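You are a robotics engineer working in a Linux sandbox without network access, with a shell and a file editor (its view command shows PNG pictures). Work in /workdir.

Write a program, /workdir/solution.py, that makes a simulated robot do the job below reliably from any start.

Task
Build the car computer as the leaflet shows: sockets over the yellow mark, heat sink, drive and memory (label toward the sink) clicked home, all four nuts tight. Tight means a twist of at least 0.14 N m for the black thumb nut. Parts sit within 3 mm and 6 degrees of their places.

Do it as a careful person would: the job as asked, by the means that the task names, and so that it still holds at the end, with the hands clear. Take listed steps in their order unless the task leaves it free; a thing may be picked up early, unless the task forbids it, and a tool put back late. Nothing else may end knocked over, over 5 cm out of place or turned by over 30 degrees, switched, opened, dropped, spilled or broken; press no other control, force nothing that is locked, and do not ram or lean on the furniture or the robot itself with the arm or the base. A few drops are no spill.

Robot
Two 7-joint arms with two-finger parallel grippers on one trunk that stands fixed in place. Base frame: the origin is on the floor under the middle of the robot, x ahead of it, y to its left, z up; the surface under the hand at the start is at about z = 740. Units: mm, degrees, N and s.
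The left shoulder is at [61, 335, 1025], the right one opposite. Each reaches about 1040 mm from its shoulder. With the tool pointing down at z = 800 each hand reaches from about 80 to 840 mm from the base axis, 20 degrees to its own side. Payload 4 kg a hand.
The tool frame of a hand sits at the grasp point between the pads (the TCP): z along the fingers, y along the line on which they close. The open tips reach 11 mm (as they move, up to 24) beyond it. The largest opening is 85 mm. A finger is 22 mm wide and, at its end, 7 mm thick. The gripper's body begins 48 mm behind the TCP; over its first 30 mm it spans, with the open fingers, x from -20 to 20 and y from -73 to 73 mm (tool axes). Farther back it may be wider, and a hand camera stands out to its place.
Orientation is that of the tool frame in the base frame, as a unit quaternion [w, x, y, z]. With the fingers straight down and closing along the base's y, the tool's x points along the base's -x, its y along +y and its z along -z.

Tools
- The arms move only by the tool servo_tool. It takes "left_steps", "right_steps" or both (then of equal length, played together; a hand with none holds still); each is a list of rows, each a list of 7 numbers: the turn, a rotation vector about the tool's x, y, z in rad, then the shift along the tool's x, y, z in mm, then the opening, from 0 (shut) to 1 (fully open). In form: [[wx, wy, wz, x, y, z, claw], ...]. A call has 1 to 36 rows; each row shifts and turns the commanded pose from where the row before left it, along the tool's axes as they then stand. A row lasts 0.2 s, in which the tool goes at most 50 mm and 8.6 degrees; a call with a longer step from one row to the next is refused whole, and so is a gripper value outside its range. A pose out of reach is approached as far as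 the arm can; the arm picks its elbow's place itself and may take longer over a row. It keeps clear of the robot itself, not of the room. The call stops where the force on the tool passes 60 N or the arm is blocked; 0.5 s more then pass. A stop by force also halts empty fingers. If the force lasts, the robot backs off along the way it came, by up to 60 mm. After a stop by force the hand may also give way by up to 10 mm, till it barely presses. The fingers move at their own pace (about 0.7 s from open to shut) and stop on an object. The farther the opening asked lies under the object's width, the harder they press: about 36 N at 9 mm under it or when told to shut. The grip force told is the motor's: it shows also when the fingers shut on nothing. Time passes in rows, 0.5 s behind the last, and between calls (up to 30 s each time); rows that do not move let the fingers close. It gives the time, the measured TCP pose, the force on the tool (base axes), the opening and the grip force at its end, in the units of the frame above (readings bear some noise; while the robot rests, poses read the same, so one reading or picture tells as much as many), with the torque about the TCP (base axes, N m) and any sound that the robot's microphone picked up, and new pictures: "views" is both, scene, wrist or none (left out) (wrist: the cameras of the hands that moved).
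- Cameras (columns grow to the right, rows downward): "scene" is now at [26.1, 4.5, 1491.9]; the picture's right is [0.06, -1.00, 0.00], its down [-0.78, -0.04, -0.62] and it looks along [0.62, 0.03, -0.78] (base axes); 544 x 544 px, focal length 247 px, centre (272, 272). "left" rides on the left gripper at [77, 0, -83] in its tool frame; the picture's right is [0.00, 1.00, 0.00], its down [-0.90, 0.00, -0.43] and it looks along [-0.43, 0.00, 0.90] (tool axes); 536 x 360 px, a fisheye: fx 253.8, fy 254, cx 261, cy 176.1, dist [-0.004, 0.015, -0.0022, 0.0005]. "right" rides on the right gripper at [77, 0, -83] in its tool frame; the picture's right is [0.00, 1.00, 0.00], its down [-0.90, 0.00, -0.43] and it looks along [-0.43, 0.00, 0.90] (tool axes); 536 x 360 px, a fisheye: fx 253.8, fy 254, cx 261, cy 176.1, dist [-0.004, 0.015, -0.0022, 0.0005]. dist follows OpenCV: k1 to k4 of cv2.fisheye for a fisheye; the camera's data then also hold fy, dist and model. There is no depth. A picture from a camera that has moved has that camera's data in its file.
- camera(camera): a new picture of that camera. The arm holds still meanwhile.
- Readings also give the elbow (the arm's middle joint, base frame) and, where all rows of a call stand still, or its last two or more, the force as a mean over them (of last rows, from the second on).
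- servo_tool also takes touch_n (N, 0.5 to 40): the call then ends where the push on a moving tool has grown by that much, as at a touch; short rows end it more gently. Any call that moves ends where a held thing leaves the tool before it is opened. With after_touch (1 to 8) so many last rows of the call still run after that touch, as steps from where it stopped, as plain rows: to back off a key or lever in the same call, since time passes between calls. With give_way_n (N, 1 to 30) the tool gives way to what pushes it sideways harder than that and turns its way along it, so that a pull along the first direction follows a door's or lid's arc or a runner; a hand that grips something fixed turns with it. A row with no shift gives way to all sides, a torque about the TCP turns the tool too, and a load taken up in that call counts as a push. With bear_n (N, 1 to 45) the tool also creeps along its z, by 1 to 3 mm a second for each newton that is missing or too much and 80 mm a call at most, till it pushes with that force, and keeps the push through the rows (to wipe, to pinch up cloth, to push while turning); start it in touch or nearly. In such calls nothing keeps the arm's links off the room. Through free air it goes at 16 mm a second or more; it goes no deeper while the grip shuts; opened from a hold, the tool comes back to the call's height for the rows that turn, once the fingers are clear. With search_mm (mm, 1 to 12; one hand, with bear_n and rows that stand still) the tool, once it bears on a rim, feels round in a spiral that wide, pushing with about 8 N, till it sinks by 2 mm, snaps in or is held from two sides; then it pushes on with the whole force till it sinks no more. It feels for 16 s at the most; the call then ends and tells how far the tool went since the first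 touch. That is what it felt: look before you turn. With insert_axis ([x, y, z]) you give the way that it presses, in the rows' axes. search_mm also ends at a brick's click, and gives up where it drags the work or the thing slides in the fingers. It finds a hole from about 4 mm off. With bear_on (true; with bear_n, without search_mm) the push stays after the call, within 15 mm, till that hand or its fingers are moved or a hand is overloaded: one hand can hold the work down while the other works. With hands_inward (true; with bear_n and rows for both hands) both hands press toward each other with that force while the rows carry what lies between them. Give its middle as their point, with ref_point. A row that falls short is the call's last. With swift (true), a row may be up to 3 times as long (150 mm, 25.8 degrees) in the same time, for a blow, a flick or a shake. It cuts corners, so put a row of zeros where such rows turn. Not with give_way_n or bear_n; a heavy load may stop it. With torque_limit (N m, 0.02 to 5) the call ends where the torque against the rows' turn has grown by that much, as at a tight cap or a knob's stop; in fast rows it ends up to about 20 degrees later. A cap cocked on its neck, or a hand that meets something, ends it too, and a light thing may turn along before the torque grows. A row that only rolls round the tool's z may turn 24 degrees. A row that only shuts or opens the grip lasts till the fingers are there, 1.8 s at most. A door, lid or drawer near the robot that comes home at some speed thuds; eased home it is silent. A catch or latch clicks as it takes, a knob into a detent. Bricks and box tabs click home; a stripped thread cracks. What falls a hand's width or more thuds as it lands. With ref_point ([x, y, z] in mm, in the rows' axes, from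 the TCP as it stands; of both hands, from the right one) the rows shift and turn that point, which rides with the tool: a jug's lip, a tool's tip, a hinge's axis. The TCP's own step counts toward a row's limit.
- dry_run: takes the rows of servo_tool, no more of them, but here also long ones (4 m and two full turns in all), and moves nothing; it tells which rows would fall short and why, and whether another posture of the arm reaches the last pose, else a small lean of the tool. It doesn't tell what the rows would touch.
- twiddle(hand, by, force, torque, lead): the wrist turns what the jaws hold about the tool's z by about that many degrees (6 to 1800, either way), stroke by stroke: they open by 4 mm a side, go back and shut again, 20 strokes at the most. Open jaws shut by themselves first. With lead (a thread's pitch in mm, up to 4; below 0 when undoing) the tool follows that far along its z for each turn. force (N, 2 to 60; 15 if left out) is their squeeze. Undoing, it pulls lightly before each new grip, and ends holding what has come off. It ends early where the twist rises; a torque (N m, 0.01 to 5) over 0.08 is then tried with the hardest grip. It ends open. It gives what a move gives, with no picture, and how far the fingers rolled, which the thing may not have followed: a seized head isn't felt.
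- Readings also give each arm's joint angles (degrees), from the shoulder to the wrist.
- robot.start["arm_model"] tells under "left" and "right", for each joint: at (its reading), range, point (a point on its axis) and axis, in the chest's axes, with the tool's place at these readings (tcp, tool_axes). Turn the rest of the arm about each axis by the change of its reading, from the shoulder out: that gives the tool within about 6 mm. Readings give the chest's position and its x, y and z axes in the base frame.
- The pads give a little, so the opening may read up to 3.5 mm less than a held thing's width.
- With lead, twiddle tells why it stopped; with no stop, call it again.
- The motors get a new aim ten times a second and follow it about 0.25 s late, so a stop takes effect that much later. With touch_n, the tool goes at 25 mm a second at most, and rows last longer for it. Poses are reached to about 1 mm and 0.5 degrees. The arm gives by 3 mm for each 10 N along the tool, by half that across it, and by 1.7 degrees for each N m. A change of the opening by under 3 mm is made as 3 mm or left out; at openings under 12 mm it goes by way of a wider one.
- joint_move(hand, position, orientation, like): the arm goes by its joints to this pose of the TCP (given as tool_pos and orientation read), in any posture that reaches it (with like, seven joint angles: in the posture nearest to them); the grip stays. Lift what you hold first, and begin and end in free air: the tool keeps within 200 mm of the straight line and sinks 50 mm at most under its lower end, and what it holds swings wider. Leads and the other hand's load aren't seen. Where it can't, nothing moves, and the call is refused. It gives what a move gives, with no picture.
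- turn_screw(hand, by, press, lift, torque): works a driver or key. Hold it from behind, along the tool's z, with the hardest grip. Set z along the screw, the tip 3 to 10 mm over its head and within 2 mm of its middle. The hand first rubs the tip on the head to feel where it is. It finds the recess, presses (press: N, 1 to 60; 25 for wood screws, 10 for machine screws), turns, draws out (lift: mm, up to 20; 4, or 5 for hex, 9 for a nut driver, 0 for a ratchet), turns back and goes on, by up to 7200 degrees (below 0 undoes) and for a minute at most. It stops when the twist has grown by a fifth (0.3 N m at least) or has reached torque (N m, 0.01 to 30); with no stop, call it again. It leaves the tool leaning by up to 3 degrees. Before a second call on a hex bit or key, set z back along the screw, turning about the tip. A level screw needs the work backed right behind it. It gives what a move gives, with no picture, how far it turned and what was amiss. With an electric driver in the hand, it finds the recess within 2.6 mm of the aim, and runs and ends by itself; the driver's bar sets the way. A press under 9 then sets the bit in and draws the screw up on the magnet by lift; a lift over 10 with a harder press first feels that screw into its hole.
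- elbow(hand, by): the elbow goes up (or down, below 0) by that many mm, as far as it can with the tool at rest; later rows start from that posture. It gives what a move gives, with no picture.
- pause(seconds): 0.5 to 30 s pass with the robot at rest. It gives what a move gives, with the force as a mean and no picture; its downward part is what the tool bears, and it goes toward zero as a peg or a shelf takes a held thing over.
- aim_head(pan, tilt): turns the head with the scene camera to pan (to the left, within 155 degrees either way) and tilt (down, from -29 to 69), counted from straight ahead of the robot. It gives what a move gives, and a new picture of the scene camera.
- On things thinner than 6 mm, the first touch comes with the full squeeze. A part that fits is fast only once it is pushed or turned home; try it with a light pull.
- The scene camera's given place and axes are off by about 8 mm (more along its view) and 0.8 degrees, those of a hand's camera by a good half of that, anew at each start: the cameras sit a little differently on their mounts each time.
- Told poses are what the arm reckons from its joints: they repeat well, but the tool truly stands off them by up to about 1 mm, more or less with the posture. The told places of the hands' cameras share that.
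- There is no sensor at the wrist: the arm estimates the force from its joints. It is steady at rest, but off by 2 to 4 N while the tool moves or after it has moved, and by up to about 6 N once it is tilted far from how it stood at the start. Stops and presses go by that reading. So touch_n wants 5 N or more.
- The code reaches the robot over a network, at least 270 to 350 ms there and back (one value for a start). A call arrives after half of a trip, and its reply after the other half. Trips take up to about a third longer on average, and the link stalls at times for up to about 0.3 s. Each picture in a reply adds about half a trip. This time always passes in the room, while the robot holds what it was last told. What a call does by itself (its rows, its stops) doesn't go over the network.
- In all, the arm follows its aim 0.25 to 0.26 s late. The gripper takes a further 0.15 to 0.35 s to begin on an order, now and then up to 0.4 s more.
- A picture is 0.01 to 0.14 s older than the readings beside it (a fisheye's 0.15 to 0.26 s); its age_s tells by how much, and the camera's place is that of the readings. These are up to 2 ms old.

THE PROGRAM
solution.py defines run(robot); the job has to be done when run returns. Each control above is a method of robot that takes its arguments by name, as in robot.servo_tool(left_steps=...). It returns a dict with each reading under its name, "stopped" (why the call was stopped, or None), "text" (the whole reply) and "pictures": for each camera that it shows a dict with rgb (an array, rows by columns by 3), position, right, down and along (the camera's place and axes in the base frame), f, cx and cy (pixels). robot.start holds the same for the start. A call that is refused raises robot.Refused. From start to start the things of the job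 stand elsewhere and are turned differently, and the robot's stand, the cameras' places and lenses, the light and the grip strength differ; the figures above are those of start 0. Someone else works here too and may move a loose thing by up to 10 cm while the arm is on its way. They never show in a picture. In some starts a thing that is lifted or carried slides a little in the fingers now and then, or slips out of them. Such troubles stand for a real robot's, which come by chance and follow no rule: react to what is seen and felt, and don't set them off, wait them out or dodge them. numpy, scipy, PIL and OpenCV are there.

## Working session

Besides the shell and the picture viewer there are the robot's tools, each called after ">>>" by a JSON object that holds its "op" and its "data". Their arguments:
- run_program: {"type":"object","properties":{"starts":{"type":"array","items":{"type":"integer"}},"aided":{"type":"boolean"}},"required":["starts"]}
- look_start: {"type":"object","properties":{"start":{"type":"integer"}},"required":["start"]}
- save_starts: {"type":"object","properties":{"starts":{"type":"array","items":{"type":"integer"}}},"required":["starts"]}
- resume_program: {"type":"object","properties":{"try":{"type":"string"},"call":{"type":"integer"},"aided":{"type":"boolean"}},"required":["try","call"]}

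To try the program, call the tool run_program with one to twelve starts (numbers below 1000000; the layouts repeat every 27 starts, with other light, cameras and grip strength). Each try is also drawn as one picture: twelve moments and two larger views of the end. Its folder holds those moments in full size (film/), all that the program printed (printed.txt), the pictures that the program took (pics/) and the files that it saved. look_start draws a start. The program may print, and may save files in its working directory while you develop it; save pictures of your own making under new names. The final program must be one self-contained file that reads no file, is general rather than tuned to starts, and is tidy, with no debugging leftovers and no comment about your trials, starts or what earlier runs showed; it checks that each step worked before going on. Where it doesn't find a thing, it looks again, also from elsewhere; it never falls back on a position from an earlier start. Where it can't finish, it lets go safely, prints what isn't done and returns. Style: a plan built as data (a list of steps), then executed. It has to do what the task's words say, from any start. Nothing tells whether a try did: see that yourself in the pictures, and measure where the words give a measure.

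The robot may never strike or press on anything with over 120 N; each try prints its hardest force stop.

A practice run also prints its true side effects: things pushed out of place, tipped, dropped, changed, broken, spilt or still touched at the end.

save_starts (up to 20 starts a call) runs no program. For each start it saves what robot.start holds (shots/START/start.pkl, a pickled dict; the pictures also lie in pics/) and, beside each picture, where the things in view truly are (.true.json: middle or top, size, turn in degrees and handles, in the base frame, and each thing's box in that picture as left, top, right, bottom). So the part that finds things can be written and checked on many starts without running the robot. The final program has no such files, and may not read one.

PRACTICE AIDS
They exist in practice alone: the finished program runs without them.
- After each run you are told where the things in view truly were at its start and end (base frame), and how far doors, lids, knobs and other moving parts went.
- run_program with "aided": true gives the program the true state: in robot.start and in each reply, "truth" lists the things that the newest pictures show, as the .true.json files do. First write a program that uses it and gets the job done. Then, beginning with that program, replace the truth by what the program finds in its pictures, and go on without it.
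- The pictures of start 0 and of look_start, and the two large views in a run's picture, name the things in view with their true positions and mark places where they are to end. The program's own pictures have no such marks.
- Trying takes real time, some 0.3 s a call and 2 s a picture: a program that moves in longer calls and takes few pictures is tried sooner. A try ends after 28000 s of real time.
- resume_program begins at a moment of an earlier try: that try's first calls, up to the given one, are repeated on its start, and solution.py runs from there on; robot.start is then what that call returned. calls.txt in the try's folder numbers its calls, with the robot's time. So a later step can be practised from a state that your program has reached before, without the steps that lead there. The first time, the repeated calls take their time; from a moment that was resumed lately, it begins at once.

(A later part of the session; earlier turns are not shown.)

```bash
cd /workdir && cat src/07_bench* src/08_planner*
```

```text
# ---------------------------------------------------------------- the bench

KINDS = (BASE, BOARD, SINK, PLATE, DRIVE, CARD, SPACER, NUT)
SURVEY_AREA = ((230, -560), (900, 500))


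class Bench:
    """What is known to be on the table."""

    def __init__(self):
        self.things, self.cloth = [], np.zeros((0, 3))
        self.upset = set()  # kinds that have given trouble, and may lie anyhow

    def loose(self, kind):
        return [thing for thing in self.things if thing.kind is kind and not thing.fitted]

    def the(self, kind):
        for thing in self.things:
            if thing.kind is kind:
                return thing
        raise Trouble(f"the {kind.name} is not to be seen")

    def others(self, *things):
        return [thing for thing in self.things if thing not in things]

    def place(self, seat):
        return levelled(self.the(seat.on).pose @ seat.pose)

    def update(self, thing, pose):
        """Notes a new pose; a fitted thing takes the whole assembly along."""
        change = pose @ inverse(thing.pose)
        for other in self.things:
            if other is thing or (thing.fitted and other.fitted):
                other.pose = change @ other.pose

    def count_in(self, kind, seat):
        """Notes that a part has become one with the assembly."""
        part = Thing(kind, self.the(seat.on).pose @ seat.pose, 1.0)
        part.fitted = True
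        same = [thing for thing in self.loose(kind)
                if kind.count == 1 or math.dist(thing.middle[:2], part.middle[:2]) < 10]
        self.things = [*self.others(*same), part]

    def walls(self):
        """The wall to the right of the work board, and the leaflet that leans behind it."""
        work = self.the(WORK).pose
        return Walls(apply(work, [(0, -540, 0), (180, 0, -12)]), [work[:3, 1], work[:3, :3] @ (-0.91, 0, 0.42)])

    def within_field(self, places):
        """Which places lie on the table, short of the leaflet behind the work board."""
        if not self.loose(WORK):
            return np.ones(len(places), bool)
        x = apply(inverse(self.the(WORK).pose), np.c_[places, np.zeros(len(places))])[:, 0]
        return (x > -400) & (x < 160)

    def votes(self, shots, low, high):
        return Votes(shots, low, high, 48 + max([TABLE + 12, *(t.middle[2] for t in self.things if t.fitted)]))

    def find(self, kind, votes, others, least, earlier=()):
        """The things of one kind that the votes and pictures show, besides the others; earlier poses are hints."""
        wanted = kind.count - sum(thing.fitted or kind.count == 1 for thing in others if thing.kind is kind)
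        rests = kind.rests + kind.tumbles * (kind in self.upset)
        places = itertools.islice(votes.search(kind, rests, 0.3, self.within_field), wanted + 2 * (kind.size < 45))
        hints = [[thing.pose] for thing in earlier if thing.match and not lies_flat(thing.pose)]
        found = [recognise(kind, guesses, votes, others) for guesses in (*places, *hints)] if wanted else []
        kept = []
        for thing in sorted(filter(None, found), key=lambda thing: -thing.match):
            if thing.match > least and all(math.dist(thing.middle, other.middle) > 9 for other in kept):
                kept.append(thing)
        for thing in kept[:wanted]:
            if kind is WORK:
                thing.pose = flat(*thing.pose[:2, 3], TABLE + 12, heading(thing.pose[:3, 0]))
            votes.explain(thing)
        return kept[:wanted]

    def take_stock(self, shots, kinds=KINDS, known=()):
        """Forgets the loose things, but for the known ones, and finds them afresh in pictures of the whole table."""
        votes = self.votes(shots, *SURVEY_AREA)
        work = self.find(WORK, votes, [], 0.35) or self.loose(WORK)
        self.things = work + [thing for thing in self.things if thing.fitted or thing in known]
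        for thing in self.things:
            votes.explain(thing)
        for kind in kinds:
            self.things += self.find(kind, votes, self.things, 0.55)
        places = votes.place(np.argwhere(votes.colours["green"][::2, ::2, :15:2] > 0.6) * 2)
        self.cloth = places[np.abs(places[:, 1] - self.the(WORK).pose[1, 3]) > 320]

    def refresh(self, shots, centre, radius, sought):
        """Looks over close pictures for the sought kind and the small parts; gives the sought things it saw."""
        votes, seen = self.votes(shots, centre[:2] - radius - sought.size, centre[:2] + radius + sought.size), []
        kinds = [kind for kind in KINDS if kind is sought or kind in (SINK, SPACER, NUT)]
        doubted = [thing for kind in kinds for thing in self.loose(kind)
                   if np.abs(thing.middle - centre)[:2].max() < radius + sought.size]
        for thing in self.others(*doubted):
            votes.explain(thing)
        for kind in kinds:
            old = [thing for thing in self.loose(kind) if thing in doubted or kind.count == 1]
            found = self.find(kind, votes, self.others(*old, *doubted), 0.8, old)
            for thing in old:
                replaced = any(kind.count == 1 or math.dist(thing.middle, new.middle) < 12 for new in found)
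                if replaced or (kind is sought and math.dist(thing.middle, centre) < 12):
                    self.things.remove(thing)
            self.things += found
            seen += found if kind is sought else []
        return seen

    def find_again(self, shots):
        """Finds the assembly by its topmost plate after it has been shifted; tells whether it did."""
        top = max((thing for thing in self.things if thing.fitted and thing.kind in (BASE, BOARD, PLATE)),
                  key=lambda thing: thing.pose[2, 3])
        votes = self.votes(shots, top.middle[:2] - 220, top.middle[:2] + 220)
        votes.floor[:] = top.points[:, 2].min()
        covers = [thing for thing in self.things if thing.fitted and thing is not top]
        for guess in next(votes.search(top.kind, list(filter(lies_flat, top.kind.rests)), 0.1), [])[:12]:
            guess = min(guess @ top.kind.twins, key=lambda pose: gap(pose, top.pose)[1])
            moved = [(thing.kind.solids, guess @ inverse(top.pose) @ thing.pose) for thing in covers]
            pose, share = fit(top.kind.solids, guess, shots, (4, 4, 1, 0.3, 0.3, 8), (12, 8, 5, 3, 2, 1.5), moved)
            if share > 0.5:
                self.update(top, pose)
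                return True
        return False

    def height_in(self, kind, seat, shots):
        """How far above this seat the pictures show such a part, square over it; None if they show none."""
        place = self.place(seat)
        middle = apply(place, kind.middle)
        covers = covers_of(thing for thing in self.things if thing.fitted)
        pose, share = max((fit(kind.solids, raised(place, height), shots, (0.4, 0.4, 1, 0.7, 0.7, 0.7),
                               (3, 2, 1.5), covers) for height in (0, 3.5)), key=lambda trial: trial[1])
        votes = Votes(shots, middle[:2] - kind.size - 15, middle[:2] + kind.size + 15, middle[2] + 40)
        match, offset = share + 0.5 * votes.score(kind, pose), apply(pose, kind.middle) - middle
        return offset[2] if match > 0.7 and np.hypot(*offset[:2]) < 2.8 and gap(pose, place)[1] < 5.5 else None

    def room(self, body, pose, things, most):
        """How far a body at this pose keeps off the table, the cloth and the things, up to `most`."""
        points, back = apply(pose, body.points), inverse(pose)
        reach = Box(points.min(0), points.max(0))
        room = body.nearest(apply(back, self.cloth), min(most, reach.low[2] - TABLE))
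        for thing in things:
            if room > 0 and reach.distance(thing.middle[None])[0] < thing.kind.size + 90:
                room = body.apart(thing.kind, back @ thing.pose, room)
        return room

    def level_spots(self, margin):
        """A grid of points that have level ground for this far (along x and y) round them."""
        work = self.the(WORK)
        grid = np.mgrid[-340:100:10, -300:301:10].reshape(2, -1).T
        beyond = (np.abs(grid) - (140, 300)) / margin
        on_board, on_table = (beyond < -0.75).all(1), beyond[:, 0] > 1.1
        spots = apply(work.pose, np.c_[grid, np.zeros(len(grid))])
        spots[:, 2] = np.where(on_board, TABLE + 12, TABLE)
        return spots[on_board | on_table]

    def free_spots(self, thing, count):
        """Places with much room round them where a thing may be set down."""
        spots = self.level_spots(thing.kind.size + 15)
        work = self.the(WORK)
        probes = apply(inverse(work.pose), spots + 5 * UP)
        room = np.min([other.distance(spots + 5 * UP) for other in self.others(thing, work)]
                      + [solid.distance(probes) for solid in work.kind.solids[2:]], axis=0) - thing.kind.size
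        merit = np.minimum(room, 50) - 0.04 * np.linalg.norm(spots - thing.middle, axis=1)
        merit = np.where(room > 15, merit - 0.06 * np.abs(spots[:, :2] - (480, 0)).sum(1), -np.inf)
        chosen = []
        while len(chosen) < count and merit.max() > -np.inf:
            chosen.append(spots[merit.argmax()])
            merit[np.linalg.norm(spots - chosen[-1], axis=1) < 70] = -np.inf
        return chosen


# ---------------------------------------------------------------- planning grasps

# Taking `thing`, whose pose or one of its twins is `start`, with a grasp and setting it down at `goal`.
Way = namedtuple("Way", "cost arm thing grasp start goal")
SLACK_OPEN, SLACK_RELEASE = 12, 9


class Planner:
    def __init__(self, bench, arms):
        self.bench, self.arms = bench, arms

    def strains(self, arm, kind, grasps, poses):
        """For each grasp and pose of a part: the tool's pose and its strain, infinite where it meets the ground."""
        tools = poses[None] @ np.array([grasp.pose for grasp in grasps])[:, None]
        strain = arm.strain(tools)
        ground = np.minimum((poses[:, 2, :3] @ kind.points.T).min(1) + poses[:, 2, 3], TABLE + 12)
        for grasp, row, tool in zip(grasps, strain, tools):
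            p = np.flatnonzero(np.isfinite(row))
            lowest = (tool[p, 2, :3] @ hand_body(grasp.width).corners.T).min(1) + tool[p, 2, 3]
            row[p[lowest < ground[p] - 0.1]] = np.inf
        return tools, strain

    def crowding(self, tool, opening, thing):
        """What the nearness of other things to the hand costs; it is lifted by what heights may be off."""
        room = self.bench.room(hand_body(opening), raised(tool, 1.5), self.bench.others(thing), 6)
        return 4 * (6 - room) if room > 0.2 else np.inf

    def best_way(self, thing, source, grasps, goals, onward=0.0):
        """The cheapest way to take the thing from source to one of the goals, each with its onward cost; or None."""
        starts, goals = source @ thing.kind.twins, np.array(goals)

        def cheapest(tools, strains, opening, limit):
            best = limit, None
            for k in np.argsort(strains):
                if strains[k] >= best[0]:
                    break
                cost = strains[k] + self.crowding(tools[k], opening, thing)
                best = (cost, k) if cost < best[0] else best
            return best

        options, best = [], Way(np.inf, *[None] * 5)
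        for arm in self.arms:
            (picks, taking), (places, setting) = (self.strains(arm, thing.kind, grasps, poses)
                                                  for poses in (starts, goals))
            setting += onward
            options += [(grasp.cost + taking[g].min() + setting[g].min(), arm, grasp,
                         (picks[g], taking[g]), (places[g], setting[g])) for g, grasp in enumerate(grasps)]
        for least, arm, grasp, pick, place in sorted(options, key=lambda option: option[0]):
            if least >= best.cost - 1:
                break
            limit = best.cost - grasp.cost
            taking, s = cheapest(*pick, grasp.width + SLACK_OPEN, limit - place[1].min())
            if s is not None:
                setting, g = cheapest(*place, grasp.width + SLACK_RELEASE, limit - taking)
                if g is not None:
                    best = Way(grasp.cost + taking + setting, arm, thing, grasp, starts[s], goals[g])
        return best if best.arm else None

    def outlook(self, kind, grasps, starts, twins, goals, onward=0.0):
        """For each start, what it would cost to take a part from there to one of the goals, given room."""
        starts, costs = (starts[:, None] @ twins).reshape(-1, 4, 4), np.array([[grasp.cost] for grasp in grasps])
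        totals = [costs + self.strains(arm, kind, grasps, starts)[1]
                  + (self.strains(arm, kind, grasps, goals)[1] + onward).min(1, keepdims=True) for arm in self.arms]
        return np.min(totals, axis=(0, 1)).reshape(-1, len(twins)).min(1)

    def direct(self, thing, source, seat):
        return self.best_way(thing, source, thing.kind.grasps, self.bench.place(seat) @ thing.kind.twins)

    def detour(self, thing, source, grasps, goals, onward, carry_on):
        """The cheapest way to a goal from which carry_on finds a further way; or None."""
        for _ in range(16):
            way = self.best_way(thing, source, grasps, goals, onward)
            if not way or carry_on(way.goal):
                return way
            onward = np.where(np.abs(goals - way.goal).max((1, 2)) < 0.6, np.inf, onward)
        return None

    def route(self, thing, seat):
        """The next move of the thing, and whether it ends at the seat: else it ends upright or on its side."""
        kind, way = thing.kind, self.direct(thing, thing.pose, seat)
        if way:
            return way, True
        spots = self.bench.free_spots(thing, 5)
        upright, lying = (np.array([kind.resting(turn, spot) for spot in spots for turn in spun(rotations, 30)])
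                          for rotations in (UPRIGHT, kind.sides))
        if kind.holder:
            upright = self.bench.place(kind.holder) @ spins(180)
        if len(upright):
            last = self.outlook(kind, kind.grasps, upright, kind.twins, self.bench.place(seat) @ kind.twins) / 2

            def set_upright(source):
                return self.detour(thing, source, [*kind.grasps, *kind.tipping], upright, last,
                                   lambda goal: self.direct(thing, goal, seat))

            way = set_upright(thing.pose)
            if not way and len(lying):
                onward = self.outlook(kind, kind.tipping, lying, kind.twins[abs(kind.twins[:, 0, 0]) > 0.999],
                                      upright, last)
                way = self.detour(thing, thing.pose, kind.tipping, lying, onward, set_upright)
        if way:
            return way, False
        raise Trouble(f"no grasp leads from the {kind.name} to its place")

    def shortfall(self, bases):
        """For each pose of the base plate, how much reach is lacking for the work on it."""
        lack = np.zeros(len(bases))
        for step in PLAN:
            if step.kind in (DRIVE, CARD, SPACER):
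                above = bases[:, :3, :] @ (*step.seat.pose[:2, 3], step.seat.entry + 70, 1)
                tools = np.array([tool_pose(at, 0) for at in above])
                arms = [arm for arm in self.arms if step.kind is SPACER
                        or any(arm.spare(tool_pose(part.middle, 0)) > 0 for part in self.bench.loose(step.kind))]
                lack = np.maximum(lack, np.min([25 - arm.spare(tools) for arm in arms or self.arms], axis=0))
        return lack

    def sites(self):
        """The poses that suit the base plate better than its own, best first."""
        base, work = self.bench.the(BASE), self.bench.the(WORK)
        poses = np.array([base.pose, *(BASE.resting(work.pose[:3, :3], spot)
                                       for spot in self.bench.level_spots(np.array([68, 80])))])
        costs = self.shortfall(poses) ** 2 / 4 + 0.25 * np.linalg.norm(poses[:, :3, 3] - base.pose[:3, 3], axis=1)
        costs[1:] += 25 + 20 * (poses[1:, 2, 3] < TABLE + 12)
        for thing in self.bench.others(base):
            points = thing.points[::2] if thing is not work else thing.points[work.kind.points[:, 2] > 1][::3]
            local = (points[:, :2] - poses[:, None, :2, 3]) @ poses[:, :2, :2]
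            room = np.linalg.norm(np.maximum(np.abs(local) - (68, 80), 0), axis=2).min(1)
            costs[1:] += np.where(room[1:] > 6, np.maximum(20 - room[1:], 0), np.inf)
        if tilt_of(base.pose) > 1.5 or abs(heading(base.pose[:3, 0])) > 45:
            costs[0] = np.inf
        return [poses[k] for k in np.argsort(costs) if costs[k] < costs[0]]

    def low_path(self, way):
        """Tool poses that carry the base plate, level and just above all in its way, to over its goal."""
        arm, start = way.arm, way.thing.pose
        yaws = [arm.yaw(pose @ way.grasp.pose) for pose in (start, way.goal)]
        turn = yaws[1] - yaws[0] + wrap(heading(way.goal[:3, 0]) - heading(start[:3, 0]) - yaws[1] + yaws[0])
        shares = np.linspace(0, 1, 3 + int(abs(turn) / 8 + gap(start, way.goal)[0] / 15))
        for height in range(20, 110, 10):
            poses = [flat(*(start + share * (way.goal - start))[:2, 3], way.goal[2, 3] + height,
                          heading(start[:3, 0]) + share * turn) for share in shares]
            if all(self.bench.room(BASE, raised(pose, -12), self.bench.others(way.thing), 6) > 5 for pose in poses):
                break
        return [arm.within_reach(pose @ inverse(arm.held))
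                for pose in (raised(start, poses[0][2, 3] - start[2, 3]), *poses)]
```

```bash
cd /workdir && cat src/09_job*
```

```text
# ---------------------------------------------------------------- doing the work

NUT_TORQUE, THREAD_PITCH = 0.25, 0.7

# Views as (yaw from the wrist's middle, pitch, roll).
CLOSE_VIEWS = ((-40, -4, 0), (40, -4, 0))
FURTHER_VIEWS = ((-105, -15, 0), (0, 12, 0), (105, -15, 0))
CALIBRATION_VIEWS = ((130, -15, 0), (70, -10, 0), (30, 0, 20), (0, 0, 0), (-30, 0, -20), (-70, -10, 0), (-130, -15, 0))


class Job:
    def __init__(self, robot):
        readings = dict(robot.start)
        self.arms = [Arm(robot, name, readings) for name in ("left", "right")]
        self.bench = Bench()
        self.planner = Planner(self.bench, self.arms)
        self.attempt = 0  # how often the present step has been tried before
        self.origin = None  # where the thing last taken lay
        self.rolled = 0.0  # how far the present nut has been turned

    # ---- getting about and looking

    def travel(self, arm, goal):
        """Goes up, over and down to the goal, with the other arm out of the way."""
        for other in self.arms:
            if other is not arm:
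                self.park(other)
        try:
            self.hop(arm, goal)
        except Blocked:
            arm.shunned.append(goal)
            raise

    def hop(self, arm, goal):
        ends = (arm.pose, goal)
        height = max(pose[2, 3] + ROOF - arm.lowest(pose) for pose in ends)
        vias = [arm.within_reach(raised(pose, height - pose[2, 3])) for pose in ends if pose[2, 3] < height - 4]
        arm.fly(*vias, goal, speed=30 if arm.load else 45)

    def park(self, arm):
        place = (430, 360 * arm.side, 1000)
        if math.dist(arm.pose[:3, 3], place) > 20:
            self.hop(arm, tool_pose(place, 180))

    def nearest_arm(self, point):
        return min(self.arms, key=lambda arm: math.dist(arm.shoulder, point))

    def view(self, arm, target, angles, distance):
        """A picture of the target from as near as is safe, leaning as the reach and the walls ask."""
        bearing = heading(target - arm.shoulder)
        yaw = bearing + 180 + angles[0] + 12 * (0, 1, -1)[self.attempt % 3]
        if not arm.load:
            arm.claw = 85.0
        for aside, lean in itertools.product((0, 12, 24, 36), range(0, 41, 8)):
            over = frame(target, spin((1, 0, 0), -aside) @ spin(spin(UP, bearing)[:, 1], -lean)) @ frame(-target)
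            for far in range(distance, 400, 5):
                tool = over @ view_pose(target, far, yaw, *angles[1:])
                if arm.spare(tool) > 20 and arm.off_walls(tool) and arm.lowest(tool) > ROOF:
                    self.travel(arm, tool)
                    arm.play([arm.aim])
                    return arm.look()
        raise Blocked(f"the {arm.name} camera cannot get a view")

    def views(self, arm, targets, angles, distance=185):
        """Pictures of each target from each angle, leaving out those that the arm cannot get to."""
        shots = []
        for target, angle in itertools.product(targets, angles):
            with contextlib.suppress(Blocked):
                shots.append(self.view(arm, np.array(target, float), angle, distance))
        return shots

    def survey(self):
        shots, places = [], ((420, 300), (570, 300), (720, 300), (720, 80), (570, 80), (420, 80))
        for arm in self.arms:
            own = self.views(arm, [(x, arm.side * y, TABLE) for x, y in places], [(0, 8, 0)], 280)
            if own:
                arm.camera.balance(own)
            shots += own
        return shots

    def locate(self, arm, thing):
        """Looks closely where a loose thing was; gives it as it lies now, or None."""
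        centre, shots = thing.middle, []
        for angles, radius in ((CLOSE_VIEWS, 60), (FURTHER_VIEWS, 130)):
            shots += self.views(arm, [centre], angles)
            if angles is CLOSE_VIEWS and not thing.match:
                continue
            seen = self.bench.refresh(shots, centre, radius, thing.kind)
            near = min(seen, key=lambda new: math.dist(new.middle, centre), default=None)
            if near and math.dist(near.middle, centre) < 40 and (lies_flat(near.pose) or angles is FURTHER_VIEWS):
                return near
        return None

    def measure(self, thing, shots, slack, reaches=(6, 4, 2.5, 1.5, 1.5), least=0.4):
        """Fits a known thing anew to the pictures; tells whether it matched."""
        covers = covers_of(other for other in self.bench.others(thing) if other.kind is not WORK
                           and math.dist(other.middle, thing.middle) < 130)
        guess = levelled(thing.pose) if thing.fitted else thing.pose
        pose, share = fit(thing.kind.solids, guess, shots, slack, reaches, covers)
        if share > least:
            self.bench.update(thing, pose)
        return share > least

    def find_assembly(self, arm, seat):
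        """Measures the thing that has this seat; looks round for it if it has gone."""
        thing, shots = self.bench.the(seat.on), []
        for angles in (CLOSE_VIEWS, FURTHER_VIEWS):
            shots += self.views(arm, [thing.middle], angles, 200)
            if shots and self.measure(thing, shots, (4, 4, 0.5, 0.3, 0.3, 4), (9, 6, 4, 2.5, 1.5, 1.5)):
                return shots
        if not shots or not self.bench.find_again(shots):
            raise Trouble("the assembly is not to be seen")
        return shots

    def sits(self, arm, step, proud):
        """Whether new pictures show a part in the step's seat, at most this far above it."""
        shots = self.find_assembly(arm, step.seat)
        for angles in ((), FURTHER_VIEWS):
            shots += self.views(arm, [apply(self.bench.place(step.seat), step.kind.middle)], angles)
            height = self.bench.height_in(step.kind, step.seat, shots)
            if height is not None and -3.5 < height < proud:
                return True
        return False

    # ---- taking and letting go

    def pick(self, way):
        arm, thing, grasp = way.arm, way.thing, way.grasp
        thing.pose, held = way.start, inverse(grasp.pose)
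        depth = tip_reach(grasp.width) - apply(held, thing.kind.points)[:, 2].min()
        arm.claw = float(grasp.width + SLACK_OPEN)
        self.travel(arm, arm.within_reach(backed(thing.pose @ grasp.pose, depth + 12)))
        edge_on = thing.kind is CARD and tilt_of(thing.pose) < 10
        slack, least = ((0.3, 0.1, 0.1, 0.1, 0.1, 0.3), 0.1) if edge_on else ((2, 2, 0.3, 0.3, 0.3, 2), 0.3)
        arm.shunned.append(thing.pose @ grasp.pose)  # unless it goes well
        if not self.measure(thing, [arm.look()], slack, (6, 4, 2.5, 1.5), least):
            raise Trouble(f"the {thing.kind.name} is no longer where it was seen")
        goal = thing.pose @ grasp.pose
        arm.settle(backed(goal, depth + 3))
        if arm.feel(raised(goal, -grasp.dip), 4, 11) > 2.5 + grasp.dip:
            raise Trouble(f"the fingers were held up on the way down to the {thing.kind.name}")
        arm.width = arm.grip(0)
        if not -min(4, grasp.width / 2) < arm.width - grasp.width < 3:
            raise Trouble(f"the fingers did not close on the {thing.kind.name} as they should")
        arm.held = arm.gripped = frame(-(inverse(goal) @ arm.pose)[:3, 3] * (1, 0, 1)) @ held
        arm.load, self.origin = thing, thing.pose
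        arm.shunned.pop()
        arm.move(raised(arm.aim, 14), speed=4)

    def check_hold(self, way, shot):
        """Measures how the part sits in the fingers, unless they hide most of it."""
        arm, kind = way.arm, way.thing.kind
        if way.grasp.width < 10:
            return
        pivot = shot.tool @ inverse(way.grasp.pose) @ way.grasp.pinch
        guess = shot.tool @ arm.gripped
        pose, share = fit(kind.solids, guess, [shot], (0.4, 0.2, 2, 0.3, 0.6, 0.4), (5, 3, 1.5, 1.5), pivot=pivot)
        if share > 0.3:
            arm.held, arm.load.pose = inverse(shot.tool) @ pose, pose

    def release(self, arm):
        """Opens the fingers a little and draws them clear."""
        thing, arm.load = arm.load, None
        depth = tip_reach(arm.opening) - apply(arm.held, thing.kind.points)[:, 2].min()
        arm.grip(arm.opening + SLACK_RELEASE)
        arm.move(arm.within_reach(backed(arm.pose, depth + 8)), speed=10)

    def set_down(self, arm, pose):
        """Lowers the load from just above this pose till it stands, and lets go."""
        goal = pose @ inverse(arm.held)
        arm.settle(raised(goal, 9))
        arm.feel(raised(goal, -1), 2)
        self.release(arm)

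    def put_down(self, way):
        arm, holder = way.arm, way.thing.kind.holder
        if holder and tilt_of(way.goal) < 5:
            return self.slide_on(way, holder)
        self.travel(arm, raised(way.goal @ inverse(arm.held), 20))
        self.check_hold(way, arm.look())
        self.set_down(arm, way.goal)

    def recover(self):
        """Leaves both hands empty and clear of the work: what is held goes back where it was taken."""
        for arm in self.arms:
            if arm.load:
                with contextlib.suppress(Trouble):
                    self.hop(arm, raised(self.origin @ inverse(arm.held), 20))
                    self.set_down(arm, self.origin)
            if arm.load:
                arm.feel(raised(arm.aim, TABLE - arm.lowest(arm.aim)), 4)
                self.release(arm)
            if arm.lowest(arm.pose) < ROOF - 5:
                arm.grip(max(arm.claw, arm.opening + SLACK_RELEASE * (arm.claw < 1)))
                arm.move(arm.within_reach(backed(arm.pose, 40)), speed=10)

    def choose(self, step):
        """The loose part to take next, and the arm for it: first one that fell or is in the way, else the easiest."""
        if not self.bench.loose(step.kind):
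            self.bench.take_stock(self.survey())
        things, base = self.bench.loose(step.kind), self.bench.the(BASE)
        if not things:
            raise Trouble(f"no loose {step.kind.name} is to be seen")
        things = [thing for thing in things if not thing.match or base.covers(thing.middle)] or things
        ways = [self.planner.direct(thing, thing.pose, step.seat) for thing in things if thing.match]
        if any(ways):
            way = min(filter(None, ways), key=lambda way: way.cost - 20 * way.thing.match)
            return way.arm, way.thing
        thing = max(things, key=lambda thing: thing.pose[2, 2] + thing.match)
        return self.nearest_arm(thing.middle), thing

    def fetch(self, step):
        """Takes a part in the grasp that its seat needs, after setting it upright or nearer if need be."""
        for _ in range(8):
            thing = self.locate(*self.choose(step))
            if thing:
                way, final = self.planner.route(thing, step.seat)
                self.pick(way)
                if final:
                    return way
                self.put_down(way)
        raise Trouble(f"the {step.kind.name} could not be taken")

    # ---- putting a part in

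    def bring(self, way, seat):
        """Carries the part to just above its entry; gives the tool's pose for when it is home."""
        arm, on, twin = way.arm, self.bench.the(seat.on), inverse(self.bench.place(seat)) @ way.goal

        def home():
            return self.bench.place(seat) @ twin @ inverse(arm.held)

        for _ in range(3):
            self.travel(arm, arm.within_reach(raised(home(), max(ROOF - arm.lowest(home()), seat.entry + 6))))
            shot = arm.look()
            self.check_hold(way, shot)
            if self.measure(on, [shot], (2, 2, 0.3, 0.15, 0.15, 1.5), least=0.3):
                break
            self.find_assembly(arm, seat)
        else:
            raise Trouble(f"the place for the {way.thing.kind.name} is not to be seen")
        arm.move(raised(home(), seat.entry + 6), speed=12)
        shot = arm.look()
        self.check_hold(way, shot)
        self.measure(on, [shot], (0.7, 0.7, 0.2, 0.1, 0.1, 0.5), (3, 2, 1.5), 0.3)
        arm.settle(raised(home(), seat.entry + 3))
        return home()

    def enter(self, way, seat, depth):
        """Brings the part and lowers it this far into its entry, feeling round for it if need be."""
        arm = way.arm
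        for _ in range(2):
            home = self.bring(way, seat)
            arm.clicked = False
            arm.feel(raised(home, max(seat.entry - 7, -2)), 1.5)
            for search in ({}, {"search_mm": 3}):
                if arm.pose[2, 3] - home[2, 3] > seat.entry - depth and not arm.clicked:
                    arm.press(10, **search)
            if arm.pose[2, 3] - home[2, 3] < seat.entry - depth or arm.clicked:
                return home
            way = way._replace(goal=home @ arm.held)
        raise Trouble(f"the {way.thing.kind.name} would not go in")

    def slide_on(self, way, seat):
        """Lowers a part over the studs, or into its holder."""
        arm, home = way.arm, self.enter(way, seat, 3.2)
        arm.feel(raised(arm.aim, home[2, 3] - 0.5 - arm.aim[2, 3]), 4)
        for search in ({}, {"search_mm": 2}):
            if arm.pose[2, 3] - home[2, 3] > 4:
                arm.press(8, **search)
        if arm.pose[2, 3] - home[2, 3] > 4 and way.thing.kind is not SPACER:
            raise Trouble(f"the {way.thing.kind.name} sticks on the studs")
        self.release(arm)

    def plug_in(self, way, seat):
        """Sets a part in its socket and pushes it, harder each time, till it clicks."""
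        arm = way.arm
        self.enter(way, seat, {SINK: -1.5, DRIVE: 3, CARD: 1.5}[way.thing.kind])
        for force in (20, 28, 36, 45):
            if not arm.clicked:
                arm.press(force)
        self.release(arm)

    def set_on(self, way, seat):
        """Sets a nut on the start of its thread."""
        arm, home = way.arm, self.enter(way, seat, 2)
        arm.press(5)
        if arm.pose[2, 3] - home[2, 3] < 1.2:
            raise Trouble("the nut went past its stud")
        arm.load, self.rolled = None, 0.0
        arm.grip(arm.opening + SLACK_RELEASE)

    # ---- making it fast

    def inspect(self, arm, step):
        if not self.sits(arm, step, 4):
            raise Trouble(f"the {step.kind.name} does not sit in its place")

    def stand_over(self, arm, point, opening):
        """Brings the fingers, straight down, to just above a point of the assembly."""
        arm.claw = opening
        tool = tool_pose(point, heading(point - arm.shoulder) + 180)
        self.travel(arm, arm.within_reach(raised(tool, 25)))
        arm.settle(raised(tool, 8))
        return tool

    def push_home(self, arm, step):
        """Presses on top of a part with shut fingers till it clicks, unless it has."""
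        if arm.clicked:
            return
        top = apply(self.bench.place(step.seat), (0, 0, step.kind.bounds.high[2] + tip_reach(0)))
        tool = self.stand_over(arm, top + 3 * UP, 0.0)
        arm.feel(raised(tool, -5), 2)
        for force in (25, 35, 45, 45):
            if not arm.clicked:
                arm.press(force)
        arm.move(raised(tool, 15), speed=5)
        if not arm.clicked:
            raise Trouble(f"the {step.kind.name} did not click")

    def tighten(self, arm, step):
        """Turns a nut down till it is tight."""
        home = apply(self.bench.place(step.seat), NUT.grasps[0].pose[:3, 3])
        if math.dist(arm.pose[:3, 3], home) > 12:
            self.stand_over(arm, home + 10 * UP, 22.0 + SLACK_OPEN)
        for _ in range(8):
            height = max(4.2 - THREAD_PITCH * self.rolled / 360, 0)
            arm.settle(frame(home + height * UP, swing(arm.pose[:3, 2], -UP) @ arm.pose[:3, :3]))
            reply = arm.call("twiddle", hand=arm.name, by=900, lead=THREAD_PITCH, torque=NUT_TORQUE)
            arm.claw = arm.opening
            turned = float(re.search(r"fingers rolled: (-?[\d.]+)", reply["text"]).group(1))
            self.rolled += turned
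            if arm.opening < 20:
                raise Trouble("the nut came off its stud")
            if "torque" in (reply["stopped"] or "") and turned < 45:
                break
        else:
            raise Trouble("the nut does not get tight")
        arm.move(raised(arm.pose, 25), speed=10)
        if self.rolled < 1500:
            self.inspect(arm, step)

    # ---- the steps

    def look_round(self, step):
        """Finds the base plate, learns from it how the cameras sit, then finds all the rest."""
        shots = self.survey()
        self.bench.take_stock(shots, [BASE])
        base = self.bench.the(BASE)
        for arm in self.arms:
            arm.walls = self.bench.walls()
        for arm in reversed(self.arms):
            views = self.views(arm, [base.middle], CALIBRATION_VIEWS, 210)
            if len(views) < 4:
                raise Trouble(f"the {arm.name} camera cannot see the base plate from enough sides")
            (base.pose,), share = calibrate([(BASE.solids, base.pose)], views)
            if share < 0.55:
                arm.camera.remount(np.zeros(6))
                raise Trouble(f"the {arm.name} camera's pictures of the base plate do not agree")
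        self.bench.refresh(views, base.middle, 20, BASE)
        self.bench.take_stock(shots, known=self.bench.loose(BASE))

    def lay_base(self, step):
        """Moves the base plate, if need be, to where it lies flat, faces the robot and is within reach."""
        for _ in range(4):
            if not self.bench.loose(BASE):
                self.bench.take_stock(self.survey())
            base = self.bench.the(BASE)
            ways = (self.planner.best_way(base, base.pose, BASE.grasps, [site]) for site in self.planner.sites())
            way = next(filter(None, itertools.islice(ways, 25)), None)
            if way is None:
                break
            try:
                self.pick(way)
                way.arm.move(*self.planner.low_path(way), speed=10, turn=4)
                self.set_down(way.arm, way.goal)
            finally:
                self.recover()
                self.locate(way.arm, base)
        base = self.bench.the(BASE)
        if tilt_of(base.pose) > 2:
            raise Trouble("the base plate does not lie flat")
        base.fitted = True

    def install(self, step):
        """Puts a part in its seat, unless an earlier attempt has left one there, and makes it fast."""
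        arm = self.nearest_arm(self.bench.place(step.seat)[:3, 3])
        if self.attempt:
            self.bench.upset.add(step.kind)
        if self.attempt and self.sits(arm, step, 7):
            arm.clicked = False
        else:
            way = self.fetch(step)
            arm = way.arm
            step.put_in(self, way, step.seat)
        step.make_fast(self, arm, step)
        self.bench.count_in(step.kind, step.seat)


Step = namedtuple("Step", "name action kind seat put_in make_fast", defaults=(None,) * 4)
SLIDING, CLICKING, SCREWING = (Job.slide_on, Job.inspect), (Job.plug_in, Job.push_home), (Job.set_on, Job.tighten)
PLAN = [
    Step("finding the parts", Job.look_round),
    Step("base plate", Job.lay_base),
    Step("main board", Job.install, BOARD, Seat(BASE, frame((0, 0, 11.6)), 58), *SLIDING),
    Step("heat sink", Job.install, SINK, Seat(BOARD, frame((0, 16, 3)), 3), *CLICKING),
    Step("drive", Job.install, DRIVE, Seat(BOARD, frame((0, -33, 2)), 7), *CLICKING),
    Step("memory", Job.install, CARD, Seat(BOARD, frame((40, 0, 1)), 6.5), *CLICKING),
    *[Step(f"spacer {number}", Job.install, SPACER, Seat(BASE, frame((*stud, 11.6)), 56.4), *SLIDING)
      for number, stud in enumerate(STUDS, 1)],
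    Step("top plate", Job.install, PLATE, Seat(BASE, frame((0, 0, 59.6)), 11.4), *SLIDING),
    *[Step(f"nut {number}", Job.install, NUT, Seat(PLATE, frame((*stud, 0)), 8.4), *SCREWING)
      for number, stud in enumerate(STUDS, 1)],
]
ATTEMPTS = 6


def carry_out(job, step):
    """Does one step, trying again after trouble; tells whether it got done."""
    for job.attempt in range(ATTEMPTS):
        try:
            step.action(job, step)
            return True
        except Trouble as trouble:
            print(f"{step.name}: {trouble}")
            with contextlib.suppress(Trouble):
                job.recover()
    return False


def run(robot):
    job = Job(robot)
    undone = list(itertools.dropwhile(lambda step: carry_out(job, step), PLAN))
    for arm in job.arms:
        with contextlib.suppress(Trouble):
            job.park(arm)
    print("Not done: " + ", ".join(step.name for step in undone) if undone else "The computer is built.")
```

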